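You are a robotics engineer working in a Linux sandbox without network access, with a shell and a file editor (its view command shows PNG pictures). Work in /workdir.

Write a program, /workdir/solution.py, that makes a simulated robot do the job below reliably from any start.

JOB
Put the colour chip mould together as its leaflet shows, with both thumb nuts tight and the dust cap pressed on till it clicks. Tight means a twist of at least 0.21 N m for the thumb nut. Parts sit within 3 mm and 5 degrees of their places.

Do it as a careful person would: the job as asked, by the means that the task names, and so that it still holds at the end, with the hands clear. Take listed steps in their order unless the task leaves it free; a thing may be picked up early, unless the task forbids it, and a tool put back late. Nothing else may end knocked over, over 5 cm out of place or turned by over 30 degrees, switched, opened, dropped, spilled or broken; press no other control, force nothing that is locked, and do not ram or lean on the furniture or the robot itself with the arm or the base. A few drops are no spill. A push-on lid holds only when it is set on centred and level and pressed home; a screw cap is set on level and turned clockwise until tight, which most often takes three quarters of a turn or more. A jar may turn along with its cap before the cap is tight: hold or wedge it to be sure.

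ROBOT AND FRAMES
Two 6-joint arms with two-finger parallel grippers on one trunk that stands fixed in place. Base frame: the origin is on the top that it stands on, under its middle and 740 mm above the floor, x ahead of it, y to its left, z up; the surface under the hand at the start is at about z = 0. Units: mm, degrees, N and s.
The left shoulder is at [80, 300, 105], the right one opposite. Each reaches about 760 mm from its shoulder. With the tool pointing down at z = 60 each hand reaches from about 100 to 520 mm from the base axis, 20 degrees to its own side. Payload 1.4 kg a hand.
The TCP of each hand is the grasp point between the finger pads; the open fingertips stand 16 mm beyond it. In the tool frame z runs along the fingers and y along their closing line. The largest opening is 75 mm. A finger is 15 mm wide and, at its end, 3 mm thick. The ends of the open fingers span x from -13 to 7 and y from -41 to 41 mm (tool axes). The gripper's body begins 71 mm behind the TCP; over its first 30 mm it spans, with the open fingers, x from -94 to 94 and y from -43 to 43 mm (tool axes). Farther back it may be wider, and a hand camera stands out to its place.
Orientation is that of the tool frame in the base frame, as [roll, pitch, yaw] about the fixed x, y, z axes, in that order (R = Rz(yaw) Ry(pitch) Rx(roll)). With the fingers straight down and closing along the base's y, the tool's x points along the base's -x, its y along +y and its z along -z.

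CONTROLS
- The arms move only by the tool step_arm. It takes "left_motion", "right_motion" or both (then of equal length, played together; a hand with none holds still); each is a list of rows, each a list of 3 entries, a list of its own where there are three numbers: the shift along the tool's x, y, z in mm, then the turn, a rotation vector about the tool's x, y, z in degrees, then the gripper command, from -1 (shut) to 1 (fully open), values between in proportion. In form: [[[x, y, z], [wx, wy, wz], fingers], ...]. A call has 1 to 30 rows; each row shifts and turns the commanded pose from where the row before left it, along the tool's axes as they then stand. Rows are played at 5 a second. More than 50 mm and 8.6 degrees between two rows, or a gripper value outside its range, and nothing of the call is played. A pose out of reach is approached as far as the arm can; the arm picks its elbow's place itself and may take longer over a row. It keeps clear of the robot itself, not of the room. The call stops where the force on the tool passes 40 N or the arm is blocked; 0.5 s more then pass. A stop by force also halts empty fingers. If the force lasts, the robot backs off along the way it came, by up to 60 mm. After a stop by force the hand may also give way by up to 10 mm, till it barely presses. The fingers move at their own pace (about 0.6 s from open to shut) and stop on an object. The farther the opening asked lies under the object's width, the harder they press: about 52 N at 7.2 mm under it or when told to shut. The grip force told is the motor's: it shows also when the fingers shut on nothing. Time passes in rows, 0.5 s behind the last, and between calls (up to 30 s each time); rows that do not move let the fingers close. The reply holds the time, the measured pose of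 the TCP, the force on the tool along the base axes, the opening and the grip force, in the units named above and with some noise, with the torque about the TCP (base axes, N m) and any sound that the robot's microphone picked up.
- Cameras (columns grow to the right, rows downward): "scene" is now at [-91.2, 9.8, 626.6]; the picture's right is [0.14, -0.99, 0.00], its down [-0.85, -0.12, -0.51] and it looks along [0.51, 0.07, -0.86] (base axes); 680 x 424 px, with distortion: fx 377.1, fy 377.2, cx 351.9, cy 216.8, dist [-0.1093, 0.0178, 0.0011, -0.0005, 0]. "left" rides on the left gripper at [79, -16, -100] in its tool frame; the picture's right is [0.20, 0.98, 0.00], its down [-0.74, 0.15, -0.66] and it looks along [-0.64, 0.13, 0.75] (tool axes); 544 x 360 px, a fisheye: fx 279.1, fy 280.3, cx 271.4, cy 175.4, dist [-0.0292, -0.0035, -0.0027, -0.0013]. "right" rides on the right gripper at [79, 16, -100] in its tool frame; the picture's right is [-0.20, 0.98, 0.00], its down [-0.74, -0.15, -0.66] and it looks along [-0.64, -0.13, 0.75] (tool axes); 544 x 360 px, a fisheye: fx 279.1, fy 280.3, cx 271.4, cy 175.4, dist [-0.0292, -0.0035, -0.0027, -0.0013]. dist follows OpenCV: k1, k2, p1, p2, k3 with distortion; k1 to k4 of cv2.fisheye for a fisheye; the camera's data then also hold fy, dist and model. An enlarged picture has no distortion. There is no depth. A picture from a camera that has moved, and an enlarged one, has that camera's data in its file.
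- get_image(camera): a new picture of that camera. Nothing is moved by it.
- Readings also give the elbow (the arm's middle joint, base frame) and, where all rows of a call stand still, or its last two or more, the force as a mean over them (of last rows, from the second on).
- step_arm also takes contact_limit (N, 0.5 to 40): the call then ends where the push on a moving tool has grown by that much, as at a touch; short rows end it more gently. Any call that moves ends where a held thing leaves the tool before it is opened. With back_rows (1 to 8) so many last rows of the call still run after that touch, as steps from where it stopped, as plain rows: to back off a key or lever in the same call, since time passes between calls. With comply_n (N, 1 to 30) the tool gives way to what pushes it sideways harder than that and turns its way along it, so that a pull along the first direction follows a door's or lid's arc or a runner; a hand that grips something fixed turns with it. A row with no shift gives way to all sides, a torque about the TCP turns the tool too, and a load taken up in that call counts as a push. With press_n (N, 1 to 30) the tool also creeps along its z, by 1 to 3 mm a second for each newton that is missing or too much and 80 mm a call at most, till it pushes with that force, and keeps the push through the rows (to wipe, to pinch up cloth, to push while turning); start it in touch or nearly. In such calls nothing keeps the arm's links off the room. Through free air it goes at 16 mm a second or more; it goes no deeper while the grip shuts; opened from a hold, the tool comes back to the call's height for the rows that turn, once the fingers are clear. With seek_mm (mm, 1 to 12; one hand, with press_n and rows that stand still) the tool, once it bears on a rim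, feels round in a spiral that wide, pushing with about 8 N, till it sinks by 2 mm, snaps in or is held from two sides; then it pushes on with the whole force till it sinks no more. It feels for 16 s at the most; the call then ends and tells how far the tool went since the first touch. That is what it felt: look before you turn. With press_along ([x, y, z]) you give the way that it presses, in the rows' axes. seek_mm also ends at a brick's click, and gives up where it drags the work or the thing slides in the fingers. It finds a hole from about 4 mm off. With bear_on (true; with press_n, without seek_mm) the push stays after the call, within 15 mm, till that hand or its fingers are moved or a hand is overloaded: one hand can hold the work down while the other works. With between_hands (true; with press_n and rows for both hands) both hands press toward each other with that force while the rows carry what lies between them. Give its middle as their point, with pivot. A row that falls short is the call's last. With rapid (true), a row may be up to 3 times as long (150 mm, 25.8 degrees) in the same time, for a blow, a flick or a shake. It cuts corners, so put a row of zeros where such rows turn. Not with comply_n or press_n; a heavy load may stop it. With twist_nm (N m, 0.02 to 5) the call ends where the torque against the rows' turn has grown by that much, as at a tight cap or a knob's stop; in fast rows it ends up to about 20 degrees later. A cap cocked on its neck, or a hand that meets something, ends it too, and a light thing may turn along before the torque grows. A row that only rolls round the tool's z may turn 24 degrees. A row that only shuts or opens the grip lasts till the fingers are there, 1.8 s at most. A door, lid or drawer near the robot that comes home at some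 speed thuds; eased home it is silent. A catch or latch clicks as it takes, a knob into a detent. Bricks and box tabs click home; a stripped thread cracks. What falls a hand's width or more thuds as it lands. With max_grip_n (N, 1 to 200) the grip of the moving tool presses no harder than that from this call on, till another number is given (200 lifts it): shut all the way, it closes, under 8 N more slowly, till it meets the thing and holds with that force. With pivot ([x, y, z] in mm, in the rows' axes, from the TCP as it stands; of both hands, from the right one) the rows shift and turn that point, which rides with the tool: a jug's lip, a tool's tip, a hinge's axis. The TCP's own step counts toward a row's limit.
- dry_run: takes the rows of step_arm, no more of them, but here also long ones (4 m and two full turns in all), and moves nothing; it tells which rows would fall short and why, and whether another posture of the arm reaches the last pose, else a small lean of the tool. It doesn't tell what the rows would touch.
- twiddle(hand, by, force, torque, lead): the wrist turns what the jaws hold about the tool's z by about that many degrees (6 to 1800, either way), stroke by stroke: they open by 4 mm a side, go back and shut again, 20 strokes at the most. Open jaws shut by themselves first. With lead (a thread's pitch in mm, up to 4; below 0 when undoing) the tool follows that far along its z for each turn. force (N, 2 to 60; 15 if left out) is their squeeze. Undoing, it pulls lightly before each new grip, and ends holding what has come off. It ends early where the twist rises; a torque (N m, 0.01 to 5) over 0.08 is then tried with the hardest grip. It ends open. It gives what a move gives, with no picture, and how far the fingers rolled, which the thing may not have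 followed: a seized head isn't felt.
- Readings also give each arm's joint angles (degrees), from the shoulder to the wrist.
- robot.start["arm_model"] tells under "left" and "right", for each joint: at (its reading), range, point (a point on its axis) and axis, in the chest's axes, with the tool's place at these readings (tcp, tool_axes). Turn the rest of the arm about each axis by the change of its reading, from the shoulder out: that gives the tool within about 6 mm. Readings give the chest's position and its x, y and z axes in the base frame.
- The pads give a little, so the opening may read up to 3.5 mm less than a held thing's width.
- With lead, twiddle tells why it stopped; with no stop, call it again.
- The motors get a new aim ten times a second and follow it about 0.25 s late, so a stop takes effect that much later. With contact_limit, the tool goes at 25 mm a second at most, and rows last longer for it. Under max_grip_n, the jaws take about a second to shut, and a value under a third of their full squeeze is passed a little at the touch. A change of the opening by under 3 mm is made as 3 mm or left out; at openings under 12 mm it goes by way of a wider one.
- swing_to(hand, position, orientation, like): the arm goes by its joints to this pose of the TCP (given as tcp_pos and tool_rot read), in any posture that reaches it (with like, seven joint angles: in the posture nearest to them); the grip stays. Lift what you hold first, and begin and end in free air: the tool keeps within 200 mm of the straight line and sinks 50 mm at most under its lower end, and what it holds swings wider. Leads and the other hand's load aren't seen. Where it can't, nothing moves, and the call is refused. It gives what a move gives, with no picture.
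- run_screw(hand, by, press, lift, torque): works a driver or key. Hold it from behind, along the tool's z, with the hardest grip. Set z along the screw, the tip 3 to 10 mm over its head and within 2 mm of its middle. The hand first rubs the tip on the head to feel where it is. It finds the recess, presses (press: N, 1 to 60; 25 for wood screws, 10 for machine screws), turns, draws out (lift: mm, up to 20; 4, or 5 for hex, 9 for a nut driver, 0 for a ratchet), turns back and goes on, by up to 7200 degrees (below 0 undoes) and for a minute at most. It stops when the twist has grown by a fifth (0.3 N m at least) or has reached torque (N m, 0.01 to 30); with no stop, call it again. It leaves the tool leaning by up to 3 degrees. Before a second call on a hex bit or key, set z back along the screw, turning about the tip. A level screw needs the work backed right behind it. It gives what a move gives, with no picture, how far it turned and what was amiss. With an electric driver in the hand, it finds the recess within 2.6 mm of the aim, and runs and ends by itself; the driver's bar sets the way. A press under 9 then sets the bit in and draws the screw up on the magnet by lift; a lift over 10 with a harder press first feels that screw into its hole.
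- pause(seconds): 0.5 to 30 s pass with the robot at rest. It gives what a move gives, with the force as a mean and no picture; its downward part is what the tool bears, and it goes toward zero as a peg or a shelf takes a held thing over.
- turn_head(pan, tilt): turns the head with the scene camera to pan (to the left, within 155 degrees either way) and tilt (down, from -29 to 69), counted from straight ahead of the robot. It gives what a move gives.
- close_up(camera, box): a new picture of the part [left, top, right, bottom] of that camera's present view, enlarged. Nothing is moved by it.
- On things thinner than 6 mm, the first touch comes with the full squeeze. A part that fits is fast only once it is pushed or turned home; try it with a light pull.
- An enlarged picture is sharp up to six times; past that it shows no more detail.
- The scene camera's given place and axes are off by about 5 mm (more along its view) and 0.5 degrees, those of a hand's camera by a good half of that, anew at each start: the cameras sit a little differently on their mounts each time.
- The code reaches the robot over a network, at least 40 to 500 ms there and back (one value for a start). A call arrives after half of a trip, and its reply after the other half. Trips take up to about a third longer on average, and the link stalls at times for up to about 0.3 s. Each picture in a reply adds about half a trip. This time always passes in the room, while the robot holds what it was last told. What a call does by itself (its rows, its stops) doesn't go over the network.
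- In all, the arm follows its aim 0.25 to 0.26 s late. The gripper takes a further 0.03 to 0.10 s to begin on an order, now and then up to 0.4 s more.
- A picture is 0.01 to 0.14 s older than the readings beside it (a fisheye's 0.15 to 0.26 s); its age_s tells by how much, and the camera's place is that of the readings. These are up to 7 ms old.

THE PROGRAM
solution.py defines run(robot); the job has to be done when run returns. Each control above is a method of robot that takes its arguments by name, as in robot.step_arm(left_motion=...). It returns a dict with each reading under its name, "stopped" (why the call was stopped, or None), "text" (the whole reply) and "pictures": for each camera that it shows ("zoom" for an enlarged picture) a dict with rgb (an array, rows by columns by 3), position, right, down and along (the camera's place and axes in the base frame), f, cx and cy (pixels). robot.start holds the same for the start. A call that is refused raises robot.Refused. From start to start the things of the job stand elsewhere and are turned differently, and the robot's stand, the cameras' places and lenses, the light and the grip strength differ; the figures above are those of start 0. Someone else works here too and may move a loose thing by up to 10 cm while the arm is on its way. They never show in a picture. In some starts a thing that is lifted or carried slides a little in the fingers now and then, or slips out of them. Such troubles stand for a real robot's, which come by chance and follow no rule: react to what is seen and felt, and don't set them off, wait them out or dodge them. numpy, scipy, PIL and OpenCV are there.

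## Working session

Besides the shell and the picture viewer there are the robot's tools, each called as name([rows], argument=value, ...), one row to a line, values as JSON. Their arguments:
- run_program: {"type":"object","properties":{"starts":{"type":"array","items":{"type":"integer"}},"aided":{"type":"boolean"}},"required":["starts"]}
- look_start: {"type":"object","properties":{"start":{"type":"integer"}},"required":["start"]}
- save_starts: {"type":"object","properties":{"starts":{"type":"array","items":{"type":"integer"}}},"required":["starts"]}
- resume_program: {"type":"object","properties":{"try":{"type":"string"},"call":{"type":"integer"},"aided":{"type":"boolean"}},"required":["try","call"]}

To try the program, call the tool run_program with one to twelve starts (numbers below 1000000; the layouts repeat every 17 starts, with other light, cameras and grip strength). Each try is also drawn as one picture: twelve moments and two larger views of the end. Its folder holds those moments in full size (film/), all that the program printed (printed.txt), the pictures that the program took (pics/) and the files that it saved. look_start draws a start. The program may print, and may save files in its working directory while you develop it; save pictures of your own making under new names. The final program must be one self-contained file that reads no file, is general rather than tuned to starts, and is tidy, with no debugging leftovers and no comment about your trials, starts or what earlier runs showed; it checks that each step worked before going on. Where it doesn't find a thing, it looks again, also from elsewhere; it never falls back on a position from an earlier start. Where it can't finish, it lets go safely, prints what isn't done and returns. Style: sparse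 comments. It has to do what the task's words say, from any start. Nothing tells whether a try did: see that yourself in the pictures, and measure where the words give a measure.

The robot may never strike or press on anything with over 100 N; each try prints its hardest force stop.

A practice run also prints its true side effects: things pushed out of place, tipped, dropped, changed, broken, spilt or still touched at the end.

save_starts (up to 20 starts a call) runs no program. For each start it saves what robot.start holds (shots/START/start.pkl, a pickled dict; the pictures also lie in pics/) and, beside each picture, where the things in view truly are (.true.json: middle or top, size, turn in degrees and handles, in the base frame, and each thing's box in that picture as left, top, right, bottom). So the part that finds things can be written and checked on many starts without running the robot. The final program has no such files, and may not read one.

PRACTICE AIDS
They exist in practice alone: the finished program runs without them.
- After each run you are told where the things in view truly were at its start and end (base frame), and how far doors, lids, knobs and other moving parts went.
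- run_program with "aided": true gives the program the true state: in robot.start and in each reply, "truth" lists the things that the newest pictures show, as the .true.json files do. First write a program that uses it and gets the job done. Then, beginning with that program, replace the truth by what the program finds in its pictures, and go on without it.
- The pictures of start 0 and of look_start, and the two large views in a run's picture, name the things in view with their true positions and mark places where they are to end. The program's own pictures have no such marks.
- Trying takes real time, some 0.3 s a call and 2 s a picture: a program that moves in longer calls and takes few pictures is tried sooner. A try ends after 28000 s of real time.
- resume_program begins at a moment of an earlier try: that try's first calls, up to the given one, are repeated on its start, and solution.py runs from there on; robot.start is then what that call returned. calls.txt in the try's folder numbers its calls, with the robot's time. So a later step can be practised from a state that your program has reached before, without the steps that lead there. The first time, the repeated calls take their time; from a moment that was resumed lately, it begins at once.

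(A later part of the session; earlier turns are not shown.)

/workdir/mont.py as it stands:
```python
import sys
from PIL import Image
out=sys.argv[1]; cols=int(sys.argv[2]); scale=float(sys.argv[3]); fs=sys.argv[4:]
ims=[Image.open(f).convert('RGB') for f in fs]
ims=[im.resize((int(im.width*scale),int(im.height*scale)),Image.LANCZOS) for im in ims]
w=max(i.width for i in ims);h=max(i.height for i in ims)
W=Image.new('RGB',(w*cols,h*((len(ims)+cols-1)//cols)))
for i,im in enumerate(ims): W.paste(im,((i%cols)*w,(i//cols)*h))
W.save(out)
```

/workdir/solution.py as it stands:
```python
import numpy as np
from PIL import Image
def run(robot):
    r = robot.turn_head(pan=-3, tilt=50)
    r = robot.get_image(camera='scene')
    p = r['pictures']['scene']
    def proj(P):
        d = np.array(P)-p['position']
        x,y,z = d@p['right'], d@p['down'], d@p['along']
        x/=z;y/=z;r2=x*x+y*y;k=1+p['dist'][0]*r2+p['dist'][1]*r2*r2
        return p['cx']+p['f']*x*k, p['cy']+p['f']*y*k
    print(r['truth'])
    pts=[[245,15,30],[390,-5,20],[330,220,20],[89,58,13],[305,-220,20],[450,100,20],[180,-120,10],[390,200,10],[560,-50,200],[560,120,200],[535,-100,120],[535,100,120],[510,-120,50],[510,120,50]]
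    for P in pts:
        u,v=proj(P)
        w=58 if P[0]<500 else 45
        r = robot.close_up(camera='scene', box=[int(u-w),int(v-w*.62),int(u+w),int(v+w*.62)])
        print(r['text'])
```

View /workdir/v/a.png

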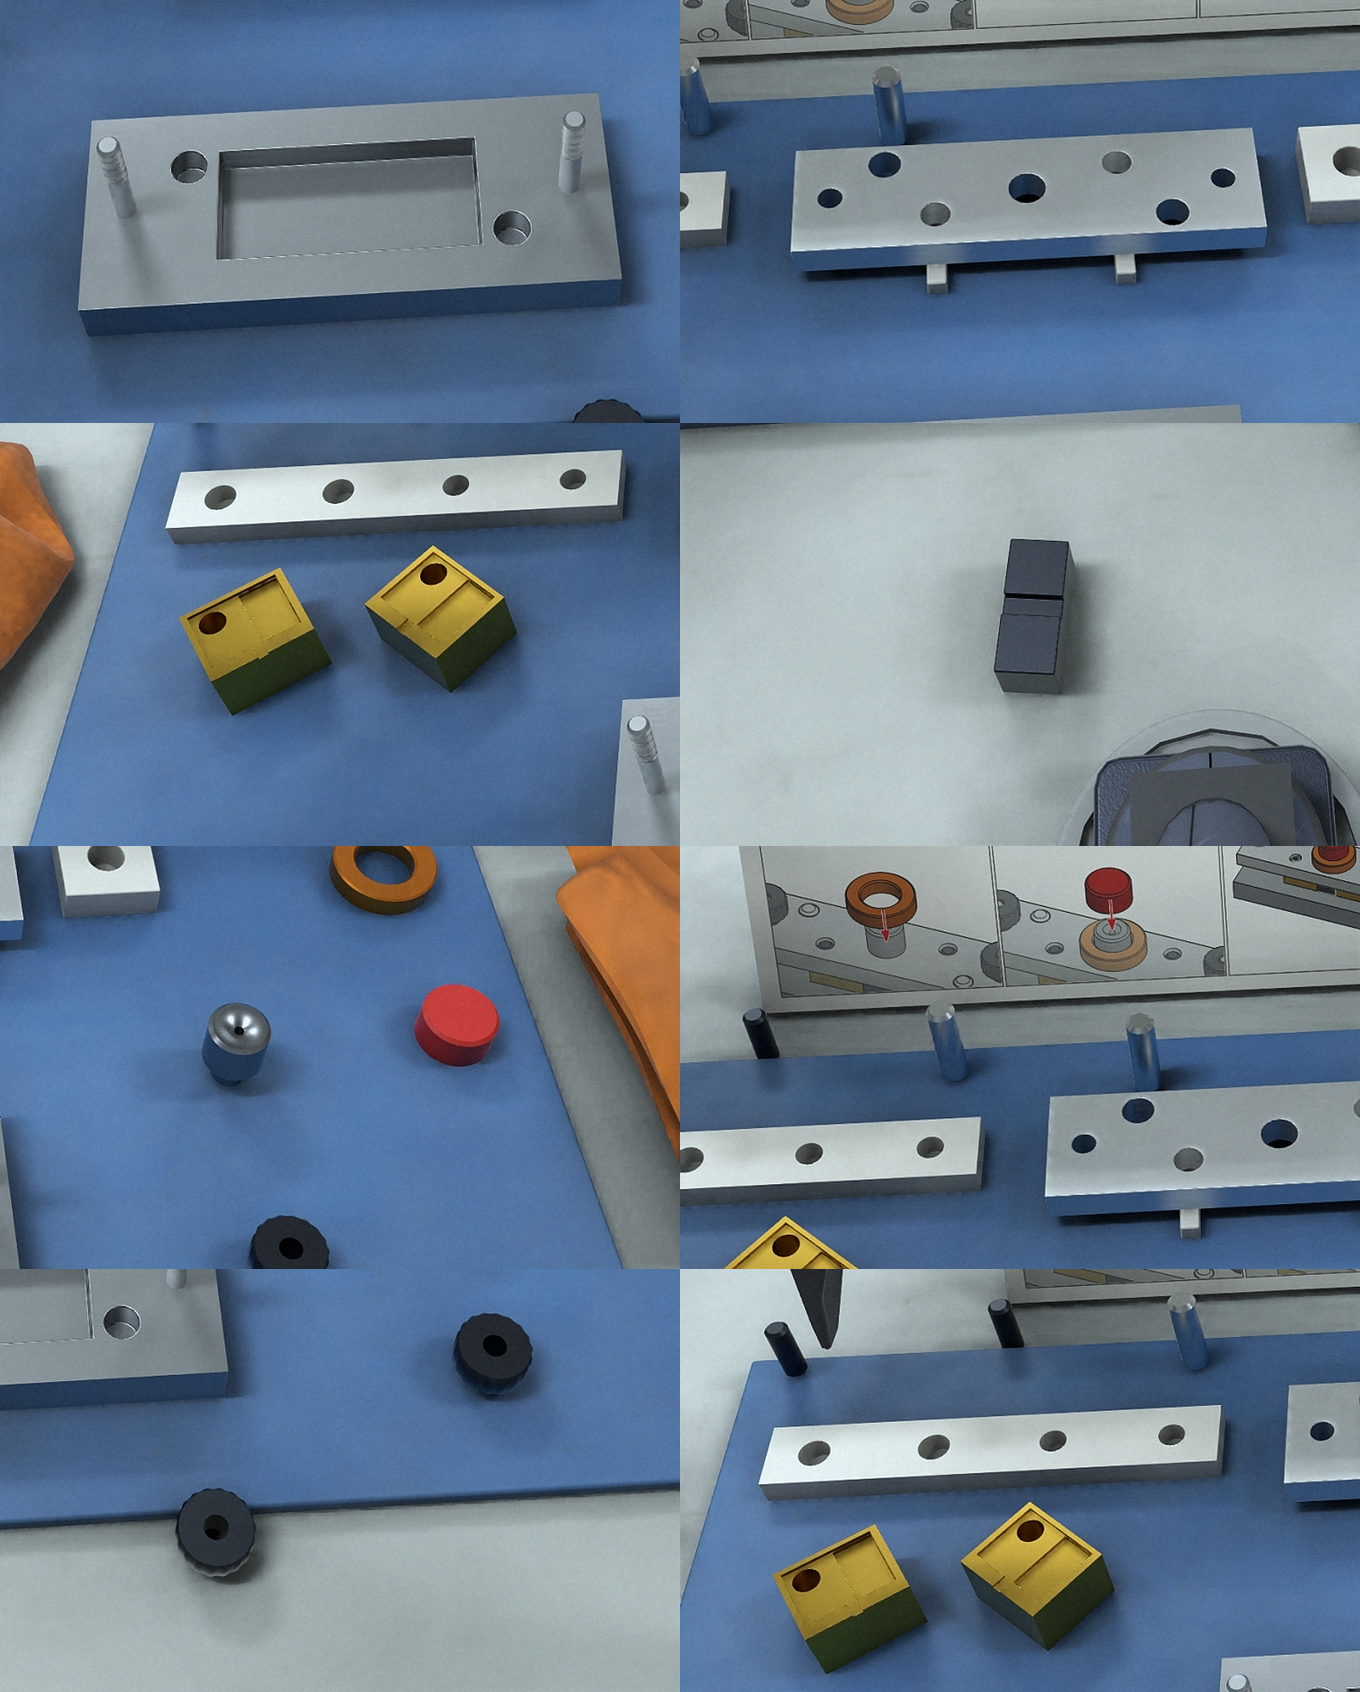

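View /workdir/v/b.png

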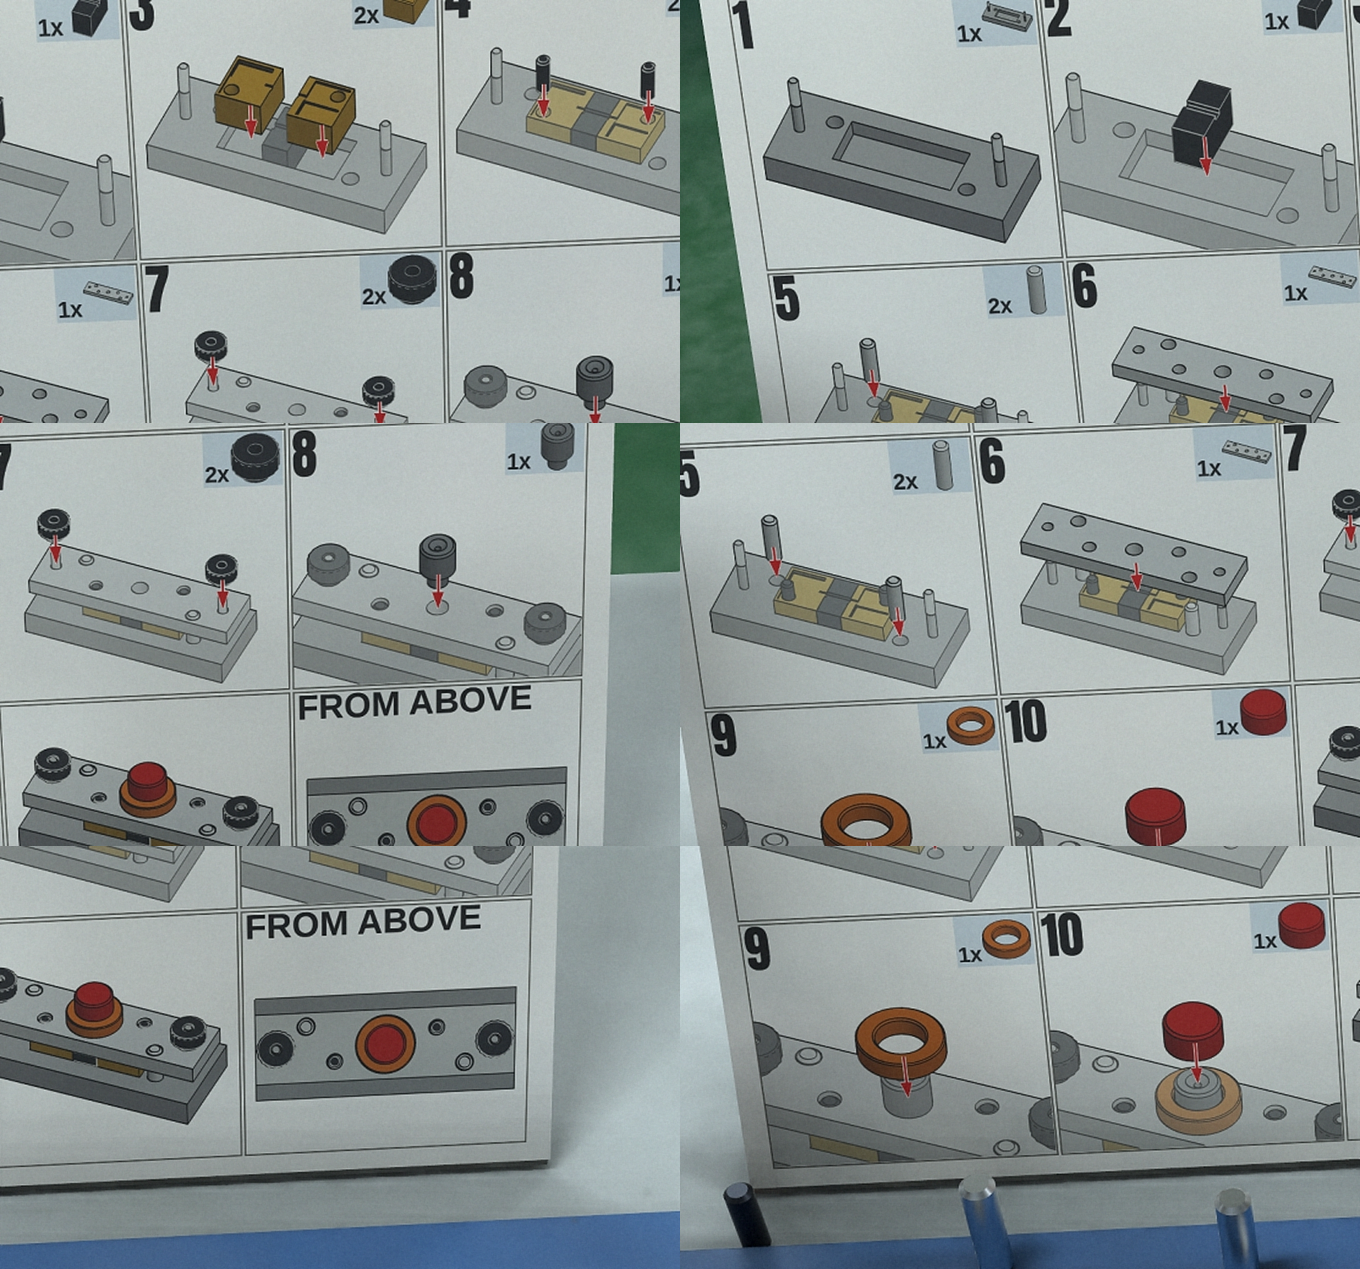

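```bash
cd /workdir; cat > kin.py <<'EOF'
import numpy as np
from scipy.spatial.transform import Rotation as Rot
def rv(v): return Rot.from_rotvec(np.asarray(v,float),degrees=True).as_matrix()
def rvec(R): return Rot.from_matrix(R).as_rotvec(degrees=True)
def pose(R=None,p=(0,0,0)):
    T=np.eye(4)
    if R is not None: T[:3,:3]=R
    T[:3,3]=p
    return T
def inv(T): return pose(T[:3,:3].T,-T[:3,:3].T@T[:3,3])
def read_pose(r,h): return pose(Rot.from_euler('xyz',r[h+'_tool_rot'],degrees=True).as_matrix(),r[h+'_tcp_pos'])
DOWN=np.diag([-1.,1,-1])
def tool(p,yaw=0,lean=0): return pose(rv([0,0,yaw])@DOWN@rv([0,lean,0]),p)
def rows_between(A,B,g,mm=25,deg=7):
    D=inv(A)@B; w=rvec(D[:3,:3])
    n=int(max(1,np.ceil(np.linalg.norm(D[:3,3])/mm),np.ceil(np.linalg.norm(w)/deg)))
    rows=[];prev=A
    for i in range(1,n+1):
        T=A@pose(rv(w*i/n),D[:3,3]*i/n); d=inv(prev)@T; prev=T
        rows.append([d[:3,3].tolist(),rvec(d[:3,:3]).tolist(),g])
    return rows
EOF
cat > exp1.py <<'EOF'
def run(robot):
    cmd={h:read_pose(robot.start,h) for h in('left','right')}
    def show(tag,r,h):
        T=read_pose(r,h); 
        print(tag,'cmd',cmd[h][:3,3].round(1),'err',(T[:3,3]-cmd[h][:3,3]).round(2),rvec(T[:3,:3]@cmd[h][:3,:3].T).round(2),'F',r[h+'_contact_force'],r[h+'_ft_torque'],'q',r[h+'_joint angles'],r['clock'],r['stopped'],list(r['pictures']))
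    def go(h,T,g=1,tag='',**k):
        rows=rows_between(cmd[h],T,g); cmd[h]=T
        r=robot.step_arm(**{h+'_motion':rows},**k); show(tag,r,h); return r
    h='right'
    r=go(h,cmd[h],tag='zero'); print(r['text'])
    for i in range(2): go(h,cmd[h],tag='zero')
    T0=tool([280,-60,120],0)
    go(h,T0,tag='far')
    for i in range(2): go(h,cmd[h],tag='zero')
    r=robot.pause(seconds=2); show('pause',r,h)
    for ax in range(3):
        for d in [1,1,1,1,1,1,-1,-1,-1,-1,-1,-1,-1,-1,-1,-1,-1,-1,2,2,2]:
            T=cmd[h].copy();T[ax,3]+=d
            go(h,T,tag=f'ax{ax} {d}')
    p=robot.get_image(camera='scene')['pictures']['scene']
    def proj(P):
        d = np.array(P)-p['position']
        x,y,z = d@p['right'], d@p['down'], d@p['along']
        x/=z;y/=z;r2=x*x+y*y;k=1+p['dist'][0]*r2+p['dist'][1]*r2*r2
        return p['cx']+p['f']*x*k, p['cy']+p['f']*y*k
    for yaw,lean in[(0,0),(90,0),(135,0)]:
        go(h,tool([280,-60,120],yaw,lean))
        u,v=proj([280,-60,190])
        robot.close_up(camera='scene',box=[int(u-120),int(max(v-80,0)),int(u+120),int(v+80)])
        robot.get_image(camera='right')
    go('left',tool([300,170,130],-90,-30))
    robot.get_image(camera='left')
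    go(h,tool([280,-60,120],0,0))
    robot.get_image(camera='left')
EOF
cat kin.py exp1.py > solution.py
```

```text
(no output)
```

run_program(starts=[5], aided=true)

```text
start 5: the program ran to its end; ended at 76 s after 84 calls; force stops 0; side effects: none; picture: runs/004_start5/film.png
truly, at the start (base frame, mm): mould bolster middle [245.0, 15.0, 42.0], turned -90.0 degrees; cavity insert middle [325.0, 260.0, 21.0], turned 32.0 degrees; guide pin middle [438.0, 51.0, 29.0], turned -82.0 degrees; core pin middle [457.0, 313.0, 23.0], turned 85.0 degrees; cavity insert middle [331.0, 187.0, 21.0], turned -41.0 degrees; guide pin middle [450.0, 135.0, 29.0], turned -58.0 degrees; core pin middle [471.0, 221.0, 15.0], turned 32.0 degrees; runner block middle [89.0, 58.0, 13.0], turned -96.0 degrees; top plate middle [390.0, -5.0, 23.0], turned -90.0 degrees; sprue bush middle [299.0, -175.0, 25.0], turned -95.0 degrees; locating ring middle [394.0, -260.0, 14.0], turned -96.0 degrees; dust cap middle [311.0, -269.0, 16.0], turned -100.0 degrees; thumb nut middle [156.0, -70.0, 10.0], turned -94.0 degrees; thumb nut middle [213.0, -179.0, 17.0], turned -178.0 degrees; orange t-shirt middle [353.0, 464.0, 32.0], its own corners (two of the hem, then the upper outer ends) [[393.0, 417.0, 2.0], [353.0, 481.0, 1.0], [372.0, 575.0, 7.0], [422.0, 495.0, 13.0]], the middle of its top edge [374.0, 584.0, 4.0], 19% lying open; folded orange t-shirt middle [281.0, -428.0, 31.0], turned -89.0 degrees
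truly, at the end (base frame, mm): mould bolster middle [245.0, 15.0, 42.0], turned -90.0 degrees; cavity insert middle [325.0, 260.0, 21.0], turned 32.0 degrees; guide pin middle [438.0, 51.0, 29.0], turned -82.0 degrees; core pin middle [457.0, 313.0, 23.0], turned 85.0 degrees; cavity insert middle [331.0, 187.0, 21.0], turned -41.0 degrees; guide pin middle [450.0, 135.0, 29.0], turned -58.0 degrees; core pin middle [471.0, 221.0, 15.0], turned 32.0 degrees; runner block middle [89.0, 58.0, 13.0], turned -96.0 degrees; top plate middle [390.0, -5.0, 23.0], turned -90.0 degrees; sprue bush middle [299.0, -175.0, 25.0], turned -95.0 degrees; locating ring middle [394.0, -260.0, 14.0], turned -96.0 degrees; dust cap middle [311.0, -269.0, 16.0], turned -100.0 degrees; thumb nut middle [156.0, -70.0, 10.0], turned -94.0 degrees; thumb nut middle [213.0, -179.0, 17.0], turned -178.0 degrees; blue kit board middle [315.0, 15.0, 12.0], turned -90.0 degrees; orange t-shirt middle [353.0, 464.0, 32.0], its own corners (two of the hem, then the upper outer ends) [[393.0, 417.0, 2.0], [353.0, 481.0, 1.0], [372.0, 575.0, 7.0], [422.0, 495.0, 13.0]], the middle of its top edge [374.0, 584.0, 4.0], 19% lying open
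[-0.3 -0.3  2.8] [0.3 0.2 0.3] F [0.4, -0.3, 0.1] [-0.04, 0.01, 0.02] q [42.2, 18.6, 0.0, 83.2, 78.2, 89.7, 41.9] 52.3 None []
ax2 -1 cmd [280. -60. 120.] err [-0.7 -0.2  2.3] [0.3 0.2 0.3] F [0.7, 0.0, -0.2] [-0.02, 0.01, 0.04] q [42.2, 18.6, 0.0, 83.6, 77.8, 89.7, 41.9] 53.1 None []
ax2 -1 cmd [280. -60. 119.] err [-0.3 -1.2  1. ] [0.1 0.3 0.2] F [-1.0, -0.8, -1.0] [-0.01, -0.05, -0.03] q [42.0, 18.6, 0.0, 84.0, 77.5, 89.7, 41.9] 53.9 None []
ax2 -1 cmd [280. -60. 118.] err [-0.3 -0.2  1.9] [0.3 0.2 0.2] F [0.4, 0.5, 0.4] [0.03, -0.01, 0.0] q [42.1, 18.6, 0.0, 84.1, 77.3, 89.7, 41.9] 54.7 None []
ax2 -1 cmd [280. -60. 117.] err [-0.4  0.3  2.3] [0.3 0.1 0.3] F [0.8, 1.1, -0.3] [-0.01, -0.02, 0.02] q [42.2, 18.6, 0.0, 84.3, 77.1, 89.7, 41.9] 55.5 None []
ax2 -1 cmd [280. -60. 116.] err [-0.6  0.   2.1] [0.3 0.2 0.3] F [0.5, 0.0, 0.2] [-0.02, -0.04, 0.03] q [42.2, 18.6, 0.0, 84.5, 76.8, 89.7, 41.9] 56.3 None []
ax2 -1 cmd [280. -60. 115.] err [-0.1 -0.5  1.3] [0.2 0.2 0.2] F [-1.7, -1.6, 0.2] [-0.01, 0.01, -0.01] q [42.1, 18.6, 0.0, 84.9, 76.5, 89.7, 41.9] 57.1 None []
ax2 -1 cmd [280. -60. 114.] err [-0.4 -0.3  2.4] [0.2 0.2 0.3] F [-0.1, -0.2, -0.6] [0.02, -0.02, -0.01] q [42.2, 18.6, 0.0, 84.9, 76.5, 89.7, 41.9] 57.9 None []
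ax2 2 cmd [280. -60. 116.] err [-1.1 -0.2  0.8] [0.2 0.3 0.3] F [-1.0, -0.4, -0.7] [0.0, 0.0, 0.04] q [42.2, 18.6, 0.0, 84.8, 76.7, 89.7, 41.9] 58.7 None []
ax2 2 cmd [280. -60. 118.] err [-0.7  0.   0. ] [0.2 0.2 0.3] F [-0.7, -1.6, 0.2] [0.04, -0.03, 0.0] q [42.2, 18.6, 0.0, 84.5, 76.9, 89.7, 41.9] 59.5 None []
ax2 2 cmd [280. -60. 120.] err [ 0.5 -0.8  0.1] [0.2 0.2 0.1] F [-2.8, -1.0, -1.3] [0.02, -0.02, 0.01] q [42.0, 18.6, 0.0, 84.0, 77.4, 89.7, 41.9] 60.4 None []
 cmd [280. -60. 120.] err [0.3 0.4 0.6] [0.4 0.1 0.2] F [-0.6, -1.2, -0.1] [0.02, -0.01, 0.02] q [42.2, 18.6, 0.0, 83.9, 77.3, 89.7, 41.9] 61.4 None []
 cmd [280. -60. 120.] err [ 1.  -0.6 -1.3] [-0.4  0.4 -0.5] F [0.3, 0.6, 1.4] [-0.01, 0.02, -0.03] q [52.0, 19.9, 0.0, 82.7, 78.0, 90.0, -37.5] 64.9 None []
 cmd [280. -60. 120.] err [ 1.4 -1.1 -0.9] [-0.35  0.36 -0.5 ] F [0.2, 1.5, 0.3] [-0.02, 0.03, -0.04] q [54.8, 13.2, 0.0, 91.1, 76.1, 89.9, -79.7] 67.2 None []
 cmd [300. 170. 130.] err [0.5 0.8 0.5] [0.3 0.  0.4] F [1.7, -0.7, 0.3] [0.02, -0.01, 0.06] q [19.5, -6.9, 0.0, 110.1, 65.8, 62.3, -67.3] 70.9 None []
 cmd [280. -60. 120.] err [-0.3 -0.2 -1.6] [-0.1  0.3  0.3] F [1.2, 1.3, 0.4] [-0.02, -0.04, 0.01] q [42.3, 18.9, 0.0, 84.0, 77.4, 89.9, 42.0] 75.7 None []
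```

```bash
cd /workdir; cat runs/004*/printed.txt | cut -c1-200; ls runs/004*/pics | wc -l
```

```text
zero cmd [ 397.8 -296.1  119.7] err [0.  0.2 0. ] [-0.  -0.   0.1] F [-0.1, 0.3, 0.2] [-0.03, 0.0, 0.01] q [0.4, 26.6, 0.0, 73.3, 82.1, 89.6, 0.5] 0.8 None []
clock: 0.8
left_tcp_pos: [398.1, 296.3, 113.0]
left_tool_rot: [-179.6, -0.9, -179.9]
left_contact_force: [0.5, 0.5, 0.2]
left_mean force: [0.2, -0.18, -0.29]
left_ft_torque: [0.0, 0.0, -0.03]
left_opening: 75.0
left_grasp_force: 0.1
left_joint angles: [0.4, 25.5, 0.0, 76.1, 79.3, 89.6, 0.5]
left_elbow: [194.0, 299.0, 342.9]
right_tcp_pos: [397.8, -295.9, 119.7]
right_tool_rot: [179.6, -1.9, -180.0]
right_contact_force: [-0.1, 0.3, 0.2]
right_mean force: [0.52, -0.27, 0.0]
right_ft_torque: [-0.03, 0.0, 0.01]
right_opening: 75.0
right_grasp_force: 0.0
right_joint angles: [0.4, 26.6, 0.0, 73.3, 82.1, 89.6, 0.5]
right_elbow: [197.9, -298.9, 341.0]
right joints allow a turn about the tool's z of: [120.0, -120.0]
chest position: [-0.1, 0.0, 104.9]
chest axes: [[1.0, 0.0, 0.0], [0.0, 1.0, 0.0], [0.0, 0.0, 1.0]]
head pan, tilt: [7.1, 58.5]
zero cmd [ 397.8 -296.1  119.7] err [0.  0.2 0. ] [-0.  -0.   0.1] F [-0.7, -0.6, -0.7] [0.0, 0.04, 0.0] q [0.4, 26.6, 0.0, 73.3, 82.1, 89.6, 0.5] 1.6 None []
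zero cmd [ 397.8 -296.1  119.7] err [0.  0.2 0. ] [-0.  -0.   0.1] F [-0.2, -0.2, -0.4] [0.01, 0.02, 0.0] q [0.4, 26.6, 0.0, 73.3, 82.1, 89.6, 0.5] 2.4 None []
far cmd [280. -60. 120.] err [-1.3  0.  -1.1] [0.5 0.1 0.4] F [-0.5, -1.1, -0.5] [-0.02, 0.03, 0.03] q [42.2, 18.3, 0.0, 84.7, 76.8, 89.6, 41.9] 5.2 None []
zero cmd [280. -60. 120.] err [-1.3 -0.1 -0.9] [0.5 0.1 0.4] F [-0.9, -0.1, -0.3] [0.02, 0.02, 0.03] q [42.2, 18.3, 0.0, 84.7, 76.8, 89.5, 41.8] 6.0 None []
zero cmd [280. -60. 120.] err [-1.3 -0.1 -0.9] [0.5 0.1 0.4] F [-0.5, -0.4, -0.4] [0.03, 0.0, -0.04] q [42.2, 18.3, 0.0, 84.7, 76.8, 89.5, 41.8] 6.9 None []
pause cmd [280. -60. 120.] err [-1.3  0.  -0.9] [0.5 0.1 0.4] F [-0.7, -1.2, -0.4] [-0.03, 0.02, 0.02] q [42.2, 18.3, 0.0, 84.7, 76.8, 89.5, 41.8] 9.5 None []
ax0 1 cmd [281. -60. 120.] err [-0.9  1.  -1. ] [0.3 0.1 0.4] F [-1.6, -2.2, -1.4] [0.06, 0.01, 0.03] q [42.3, 18.8, 0.0, 84.0, 77.1, 89.7, 41.9] 10.3 None []
ax0 1 cmd [282. -60. 120.] err [-0.7  1.  -0.2] [0.4 0.1 0.3] F [-1.1, -0.8, -0.3] [0.01, -0.01, 0.0] q [42.1, 18.8, 0.0, 83.8, 77.2, 89.6, 41.8] 11.1 None []
ax0 1 cmd [283. -60. 120.] err [-1.2  1.1  0.3] [0.5 0.  0.2] F [-0.9, -0.1, -0.6] [0.03, 0.03, 0.03] q [42.1, 18.9, 0.0, 83.6, 77.3, 89.6, 41.8] 11.9 None []
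ax0 1 cmd [284. -60. 120.] err [-1.9  1.3 -0.1] [0.4 0.1 0.3] F [-2.2, -1.7, -1.3] [0.02, -0.03, 0.04] q [42.0, 19.1, 0.0, 83.4, 77.3, 89.6, 41.8] 12.7 None []
ax0 1 cmd [285. -60. 120.] err [-0.8  1.6  0. ] [0.4 0.1 0.2] F [0.1, 0.0, 0.7] [0.02, 0.03, 0.0] q [41.9, 19.4, 0.0, 82.9, 77.4, 89.6, 41.7] 13.5 None []
ax0 1 cmd [286. -60. 120.] err [-1.2  1.1  0. ] [0.4 0.1 0.1] F [-1.3, 0.0, -0.9] [0.0, 0.01, -0.01] q [41.7, 19.5, 0.0, 82.8, 77.5, 89.6, 41.6] 14.3 None []
ax0 -1 cmd [285. -60. 120.] err [-0.4  1.5  0.5] [0.4 0.1 0.2] F [0.6, 0.0, 0.6] [-0.01, 0.0, 0.01] q [41.8, 19.5, 0.0, 82.6, 77.6, 89.6, 41.7] 15.1 None []
ax0 -1 cmd [284. -60. 120.] err [0.1 1.9 0.3] [0.4 0.1 0.2] F [0.5, 0.0, 1.2] [0.0, -0.01, 0.03] q [41.9, 19.5, 0.0, 82.7, 77.5, 89.6, 41.7] 15.9 None []
ax0 -1 cmd [283. -60. 120.] err [-0.6  1.4 -1. ] [0.2 0.3 0.3] F [1.6, 1.2, 0.7] [0.01, 0.03, -0.02] q [42.0, 19.4, 0.0, 83.2, 77.5, 89.6, 41.7] 16.7 None []
ax0 -1 cmd [282. -60. 120.] err [ 0.   1.5 -1.2] [0.1 0.4 0.3] F [0.0, 0.0, -0.5] [0.04, 0.06, 0.01] q [42.0, 19.5, 0.0, 83.2, 77.6, 89.6, 41.8] 17.5 None []
ax0 -1 cmd [281. -60. 120.] err [ 0.7  0.7 -1.3] [0.1 0.4 0.3] F [0.2, 0.9, -0.1] [0.0, -0.01, 0.0] q [42.0, 19.4, 0.0, 83.3, 77.6, 89.6, 41.8] 18.4 None []
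ax0 -1 cmd [280. -60. 120.] err [-0.4  0.3 -2.3] [-0.   0.6  0.3] F [1.1, 0.8, 0.2] [-0.01, 0.03, 0.03] q [42.2, 19.1, 0.0, 84.0, 77.4, 89.6, 41.9] 19.2 None []
ax0 -1 cmd [279. -60. 120.] err [-0.5 -0.1 -2.5] [-0.   0.6  0.3] F [0.5, 1.0, 0.6] [-0.01, -0.01, 0.02] q [42.3, 18.9, 0.0, 84.3, 77.3, 89.6, 42.0] 20.0 None []
ax0 -1 cmd [278. -60. 120.] err [ 0.5 -0.3 -2.5] [-0.1  0.6  0.3] F [1.4, -0.4, -0.4] [-0.01, 0.01, 0.01] q [42.3, 18.9, 0.0, 84.3, 77.3, 89.6, 42.0] 20.8 None []
ax0 -1 cmd [277. -60. 120.] err [ 0.   0.1 -2.1] [-0.   0.6  0.3] F [1.8, 0.6, 0.8] [-0.03, 0.02, -0.02] q [42.5, 18.6, 0.0, 84.5, 77.3, 89.6, 42.2] 21.6 None []
ax0 -1 cmd [276. -60. 120.] err [ 0.1 -0.2 -2. ] [-0.   0.5  0.3] F [1.2, 0.7, 0.4] [0.01, 0.02, 0.04] q [42.6, 18.4, 0.0, 84.8, 77.2, 89.6, 42.3] 22.4 None []
ax0 -1 cmd [275. -60. 120.] err [ 0.   1.  -2.3] [-0.   0.6  0.3] F [0.7, -0.1, 0.1] [0.01, -0.01, -0.01] q [42.8, 18.5, 0.0, 84.8, 77.2, 89.6, 42.5] 23.2 None []
ax0 -1 cmd [274. -60. 120.] err [ 0.2  0.4 -1.2] [0.1 0.5 0.3] F [0.9, 0.7, 0.3] [0.01, 0.0, 0.03] q [42.8, 18.1, 0.0, 85.0, 77.2, 89.6, 42.5] 24.1 None []
ax0 2 cmd [276. -60. 120.] err [-1.8  0.7 -1.4] [-0.   0.5  0.3] F [-0.7, -1.0, -0.8] [0.01, 0.03, -0.01] q [42.8, 18.2, 0.0, 85.0, 77.2, 89.6, 42.5] 24.9 None []
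ax0 2 cmd [278. -60. 120.] err [-2.1  0.6 -0.5] [0.2 0.3 0.2] F [-1.4, -1.3, -0.7] [0.0, 0.03, 0.02] q [42.7, 18.2, 0.0, 84.7, 77.2, 89.6, 42.4] 25.7 None []
ax0 2 cmd [280. -60. 120.] err [-2.3  0.2  0.3] [0.3 0.2 0.1] F [-0.6, -1.1, -0.7] [-0.02, -0.01, -0.03] q [42.4, 18.3, 0.0, 84.3, 77.3, 89.6, 42.3] 26.5 None []
ax1 1 cmd [280. -59. 120.] err [-2.3 -0.7  0.3] [0.3 0.1 0.1] F [-0.4, -0.9, -0.6] [0.02, 0.03, -0.06] q [42.4, 18.3, 0.0, 84.3, 77.2, 89.6, 42.3] 27.3 None []
ax1 1 cmd [280. -58. 120.] err [-1.7  0.4  0.8] [0.4 0.1 0.2] F [0.0, 0.2, 0.6] [0.0, 0.0, 0.01] q [42.6, 18.6, 0.0, 83.8, 77.3, 89.6, 42.3] 28.1 None []
ax1 1 cmd [280. -57. 120.] err [-1.3 -0.4  0.5] [0.4 0.1 0.2] F [-0.9, 0.1, -0.5] [0.02, -0.01, 0.0] q [42.5, 18.7, 0.0, 83.7, 77.4, 89.6, 42.3] 28.9 None []
ax1 1 cmd [280. -56. 120.] err [-1.6 -0.8  0.4] [0.3 0.2 0.3] F [-2.2, -1.5, -1.6] [0.03, -0.05, -0.02] q [42.7, 18.9, 0.0, 83.5, 77.5, 89.6, 42.4] 29.7 None []
ax1 1 cmd [280. -55. 120.] err [-1.4 -0.9  0.5] [0.4 0.1 0.3] F [-1.2, -0.6, 0.2] [0.02, 0.0, 0.01] q [42.8, 19.0, 0.0, 83.4, 77.4, 89.6, 42.5] 30.5 None []
ax1 1 cmd [280. -54. 120.] err [-0.6 -0.8  1. ] [0.4 0.1 0.3] F [-0.4, -0.9, 0.5] [0.04, -0.01, 0.03] q [42.8, 19.3, 0.0, 82.9, 77.6, 89.6, 42.5] 31.3 None []
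ax1 -1 cmd [280. -55. 120.] err [-0.2  0.   1. ] [0.4 0.1 0.2] F [1.1, 0.2, -0.5] [0.03, -0.01, 0.02] q [42.7, 19.2, 0.0, 83.0, 77.6, 89.6, 42.5] 32.1 None []
ax1 -1 cmd [280. -56. 120.] err [-0.2  1.   1. ] [0.4 0.1 0.2] F [0.6, 0.0, 1.0] [0.0, 0.0, -0.02] q [42.7, 19.2, 0.0, 83.0, 77.6, 89.6, 42.5] 32.9 None []
ax1 -1 cmd [280. -57. 120.] err [-0.9  1.   0. ] [0.3 0.2 0.2] F [0.0, -0.1, 0.8] [0.05, -0.03, 0.01] q [42.7, 19.2, 0.0, 83.2, 77.6, 89.6, 42.5] 33.7 None []
ax1 -1 cmd [280. -58. 120.] err [-0.6  1.7  0. ] [0.3 0.2 0.1] F [-0.3, 0.3, -0.8] [0.01, 0.01, -0.03] q [42.6, 19.2, 0.0, 83.2, 77.6, 89.6, 42.5] 34.5 None []
ax1 -1 cmd [280. -59. 120.] err [-1.4  1.2 -1.2] [-0.   0.5  0.1] F [1.2, 0.8, -0.2] [-0.02, 0.0, 0.0] q [42.6, 19.1, 0.0, 83.7, 77.5, 89.6, 42.5] 35.3 None []
ax1 -1 cmd [280. -60. 120.] err [-2.1  1.3 -1. ] [-0.   0.5  0.1] F [2.0, 1.0, 0.7] [-0.03, 0.03, -0.03] q [42.5, 18.9, 0.0, 84.0, 77.5, 89.7, 42.4] 36.1 None []
ax1 -1 cmd [280. -61. 120.] err [-1.2  1.6 -0.8] [0.1 0.5 0.1] F [0.1, 0.1, -0.1] [0.0, 0.04, 0.04] q [42.3, 18.9, 0.0, 84.0, 77.5, 89.7, 42.2] 36.9 None []
ax1 -1 cmd [280. -62. 120.] err [-0.6  0.9 -0.7] [0.1 0.5 0.1] F [2.3, 1.6, 1.4] [-0.02, 0.0, 0.02] q [42.1, 18.8, 0.0, 84.0, 77.5, 89.7, 42.0] 37.8 None []
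ax1 -1 cmd [280. -63. 120.] err [-1.   1.9 -0.9] [-0.   0.5  0.1] F [0.6, 0.7, 0.2] [-0.01, 0.0, 0.0] q [42.1, 18.7, 0.0, 84.1, 77.5, 89.7, 42.0] 38.5 None []
ax1 -1 cmd [280. -64. 120.] err [-1.3  1.3 -1. ] [-0.1  0.6  0.1] F [0.8, 1.0, -0.1] [-0.02, 0.03, -0.04] q [41.9, 18.5, 0.0, 84.5, 77.5, 89.7, 41.8] 39.4 None []
ax1 -1 cmd [280. -65. 120.] err [-1.2  1.4 -1.3] [-0.1  0.6  0.1] F [0.1, 0.9, -1.3] [-0.01, -0.01, -0.03] q [41.8, 18.4, 0.0, 84.6, 77.5, 89.7, 41.7] 40.2 None []
ax1 -1 cmd [280. -66. 120.] err [-1.1  1.9 -1.2] [-0.1  0.6  0.1] F [1.3, 2.2, 0.3] [-0.03, -0.01, 0.01] q [41.7, 18.3, 0.0, 84.7, 77.4, 89.7, 41.6] 41.0 None []
ax1 2 cmd [280. -64. 120.] err [-1.2 -0.1 -0.7] [0.1 0.4 0.2] F [-0.9, 1.4, 0.0] [-0.02, 0.04, -0.03] q [41.8, 18.1, 0.0, 84.8, 77.3, 89.7, 41.6] 41.8 None []
ax1 2 cmd [280. -62. 120.] err [-1.9 -0.9 -0.3] [0.1 0.4 0.3] F [-1.7, -0.9, -0.2] [0.03, 0.0, 0.02] q [42.0, 18.2, 0.0, 84.7, 77.3, 89.7, 41.7] 42.6 None []
ax1 2 cmd [280. -60. 120.] err [-1.1 -0.5  0.6] [0.3 0.2 0.3] F [0.1, -1.4, -0.4] [-0.02, 0.02, 0.03] q [42.2, 18.5, 0.0, 84.1, 77.3, 89.7, 41.9] 43.4 None []
ax2 1 cmd [280. -60. 121.] err [-0.2  0.   0.1] [0.4 0.1 0.3] F [-0.3, -0.1, -0.8] [0.01, 0.03, -0.02] q [42.2, 18.6, 0.0, 83.8, 77.4, 89.7, 41.9] 44.2 None []
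ax2 1 cmd [280. -60. 122.] err [-0.1  0.3 -0.2] [0.4 0.1 0.3] F [0.2, -0.7, -0.8] [0.03, -0.01, 0.02] q [42.2, 18.6, 0.0, 83.7, 77.6, 89.7, 41.9] 45.0 None []
ax2 1 cmd [280. -60. 123.] err [ 0.2 -0.1  1. ] [0.4 0.1 0.2] F [-1.6, -0.9, -0.6] [0.03, -0.01, 0.01] q [42.1, 18.5, 0.0, 83.2, 78.0, 89.7, 41.9] 45.8 None []
ax2 1 cmd [280. -60. 124.] err [0.2 0.2 0.5] [0.4 0.  0.3] F [-0.9, -0.6, 0.1] [0.02, -0.01, 0.01] q [42.2, 18.6, 0.0, 83.0, 78.1, 89.7, 41.9] 46.6 None []
ax2 1 cmd [280. -60. 125.] err [0.2 0.2 1.1] [0.4 0.  0.3] F [-0.3, -0.5, -0.5] [0.0, -0.01, -0.01] q [42.2, 18.6, 0.0, 82.7, 78.5, 89.7, 41.9] 47.4 None []
ax2 1 cmd [280. -60. 126.] err [-0.3 -0.1  1.2] [0.4 0.1 0.3] F [0.9, -0.8, 0.1] [0.03, -0.03, 0.0] q [42.2, 18.5, 0.0, 82.5, 78.8, 89.7, 41.9] 48.2 None []
ax2 -1 cmd [280. -60. 125.] err [0.2 0.2 1.9] [0.4 0.  0.3] F [-0.9, -0.5, 0.0] [0.03, -0.03, 0.0] q [42.2, 18.6, 0.0, 82.5, 78.7, 89.7, 41.9] 49.0 None []
ax2 -1 cmd [280. -60. 124.] err [0.2 0.1 2.7] [0.4 0.  0.2] F [0.0, 0.1, 0.4] [-0.03, 0.01, 0.03] q [42.1, 18.6, 0.0, 82.5, 78.6, 89.7, 41.9] 49.8 None []
ax2 -1 cmd [280. -60. 123.] err [0.  0.2 3.3] [0.4 0.  0.3] F [0.4, 0.0, -0.7] [-0.01, 0.04, 0.04] q [42.2, 18.6, 0.0, 82.6, 78.5, 89.7, 41.9] 50.6 None []
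ax2 -1 cmd [280. -60. 122.] err [-0.5  0.4  3.2] [0.4 0.1 0.3] F [2.9, 0.8, 1.2] [0.02, 0.02, 0.06] q [42.2, 18.6, 0.0, 82.9, 78.3, 89.7, 42.0] 51.5 None []
ax2 -1 cmd [280. -60. 121.] err [-0.3 -0.3  2.8] [0.3 0.2 0.3] F [0.4, -0.3, 0.1] [-0.04, 0.01, 0.02] q [42.2, 18.6, 0.0, 83.2, 78.2, 89.7, 41.9] 52.3 None []
ax2 -1 cmd [280. -60. 120.] err [-0.7 -0.2  2.3] [0.3 0.2 0.3] F [0.7, 0.0, -0.2] [-0.02, 0.01, 0.04] q [42.2, 18.6, 0.0, 83.6, 77.8, 89.7, 41.9] 53.1 None []
ax2 -1 cmd [280. -60. 119.] err [-0.3 -1.2  1. ] [0.1 0.3 0.2] F [-1.0, -0.8, -1.0] [-0.01, -0.05, -0.03] q [42.0, 18.6, 0.0, 84.0, 77.5, 89.7, 41.9] 53.9 None []
ax2 -1 cmd [280. -60. 118.] err [-0.3 -0.2  1.9] [0.3 0.2 0.2] F [0.4, 0.5, 0.4] [0.03, -0.01, 0.0] q [42.1, 18.6, 0.0, 84.1, 77.3, 89.7, 41.9] 54.7 None []
ax2 -1 cmd [280. -60. 117.] err [-0.4  0.3  2.3] [0.3 0.1 0.3] F [0.8, 1.1, -0.3] [-0.01, -0.02, 0.02] q [42.2, 18.6, 0.0, 84.3, 77.1, 89.7, 41.9] 55.5 None []
ax2 -1 cmd [280. -60. 116.] err [-0.6  0.   2.1] [0.3 0.2 0.3] F [0.5, 0.0, 0.2] [-0.02, -0.04, 0.03] q [42.2, 18.6, 0.0, 84.5, 76.8, 89.7, 41.9] 56.3 None []
ax2 -1 cmd [280. -60. 115.] err [-0.1 -0.5  1.3] [0.2 0.2 0.2] F [-1.7, -1.6, 0.2] [-0.01, 0.01, -0.01] q [42.1, 18.6, 0.0, 84.9, 76.5, 89.7, 41.9] 57.1 None []
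ax2 -1 cmd [280. -60. 114.] err [-0.4 -0.3  2.4] [0.2 0.2 0.3] F [-0.1, -0.2, -0.6] [0.02, -0.02, -0.01] q [42.2, 18.6, 0.0, 84.9, 76.5, 89.7, 41.9] 57.9 None []
ax2 2 cmd [280. -60. 116.] err [-1.1 -0.2  0.8] [0.2 0.3 0.3] F [-1.0, -0.4, -0.7] [0.0, 0.0, 0.04] q [42.2, 18.6, 0.0, 84.8, 76.7, 89.7, 41.9] 58.7 None []
ax2 2 cmd [280. -60. 118.] err [-0.7  0.   0. ] [0.2 0.2 0.3] F [-0.7, -1.6, 0.2] [0.04, -0.03, 0.0] q [42.2, 18.6, 0.0, 84.5, 76.9, 89.7, 41.9] 59.5 None []
ax2 2 cmd [280. -60. 120.] err [ 0.5 -0.8  0.1] [0.2 0.2 0.1] F [-2.8, -1.0, -1.3] [0.02, -0.02, 0.01] q [42.0, 18.6, 0.0, 84.0, 77.4, 89.7, 41.9] 60.4 None []
 cmd [280. -60. 120.] err [0.3 0.4 0.6] [0.4 0.1 0.2] F [-0.6, -1.2, -0.1] [0.02, -0.01, 0.02] q [42.2, 18.6, 0.0, 83.9, 77.3, 89.7, 41.9] 61.4 None []
 cmd [280. -60. 120.] err [ 1.  -0.6 -1.3] [-0.4  0.4 -0.5] F [0.3, 0.6, 1.4] [-0.01, 0.02, -0.03] q [52.0, 19.9, 0.0, 82.7, 78.0, 90.0, -37.5] 64.9 None []
 cmd [280. -60. 120.] err [ 1.4 -1.1 -0.9] [-0.35  0.36 -0.5 ] F [0.2, 1.5, 0.3] [-0.02, 0.03, -0.04] q [54.8, 13.2, 0.0, 91.1, 76.1, 89.9, -79.7] 67.2 None []
 cmd [300. 170. 130.] err [0.5 0.8 0.5] [0.3 0.  0.4] F [1.7, -0.7, 0.3] [0.02, -0.01, 0.06] q [19.5, -6.9, 0.0, 110.1, 65.8, 62.3, -67.3] 70.9 None []
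 cmd [280. -60. 120.] err [-0.3 -0.2 -1.6] [-0.1  0.3  0.3] F [1.2, 1.3, 0.4] [-0.02, -0.04, 0.01] q [42.3, 18.9, 0.0, 84.0, 77.4, 89.9, 42.0] 75.7 None []
24
```

```bash
cd /workdir; P=runs/004_start5/pics; ls $P | grep png | tr '\n' ' '; python3 mont.py v/a.png 3 0.8 $P/0*_zoom.png $P/08*_left.png $P/074_right.png
```

```text
000_left.png 000_right.png 000_scene.png 081_scene.png 083_zoom.png 084_right.png 086_zoom.png 087_right.png 090_zoom.png 091_right.png 093_left.png 096_left.png Traceback (most recent call last):
  File "/workdir/mont.py", line 4, in <module>
    ims=[Image.open(f).convert('RGB') for f in fs]
         ~~~~~~~~~~^^^
    fp = builtins.open(filename, "rb")
FileNotFoundError: [Errno 2] No such file or directory: 'runs/004_start5/pics/08*_left.png'
```

View /workdir/v/a.png

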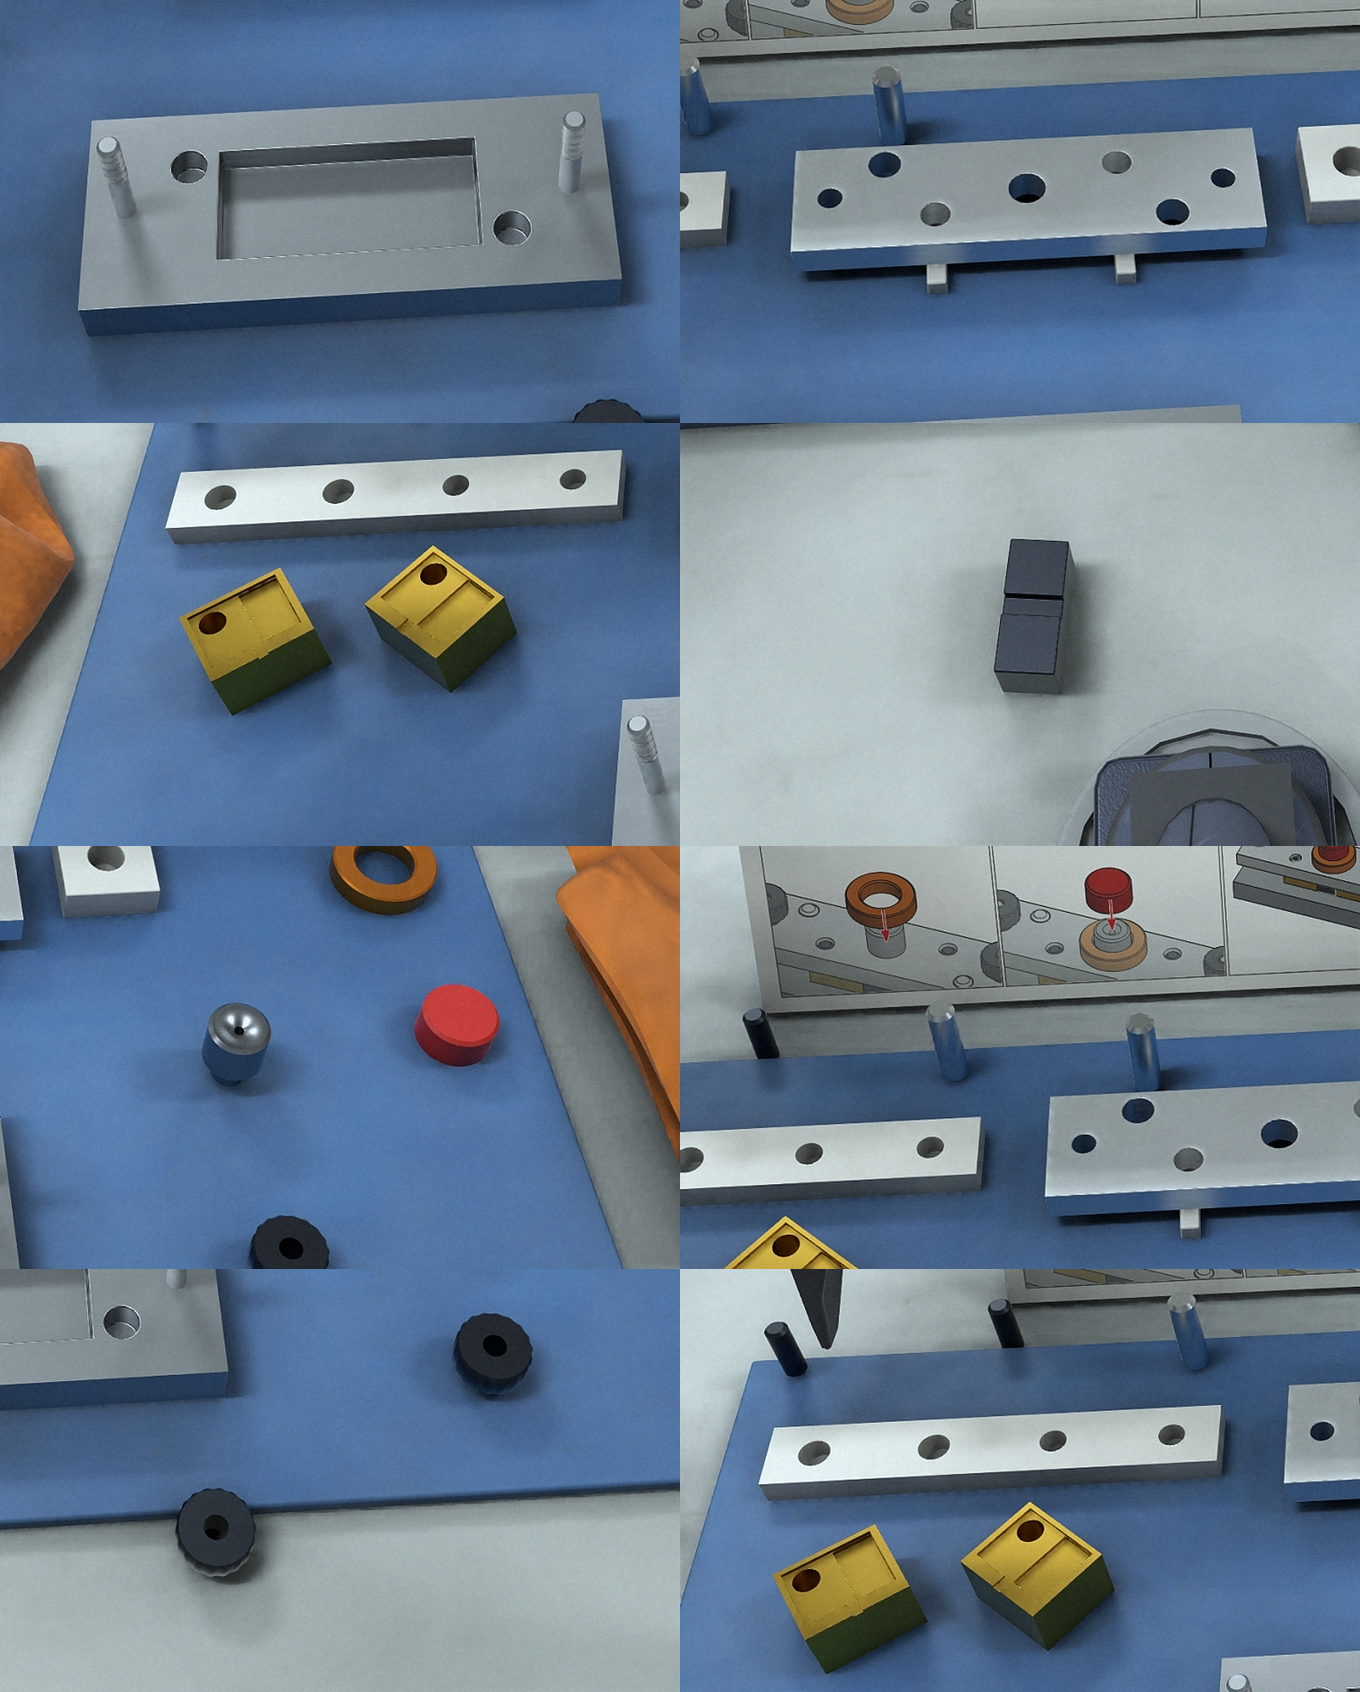

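```bash
cd /workdir; P=runs/004_start5/pics; python3 mont.py v/g.png 3 0.8 $P/0*_zoom.png $P/093_left.png $P/096_left.png $P/084_right.png
```

```text
(no output)
```

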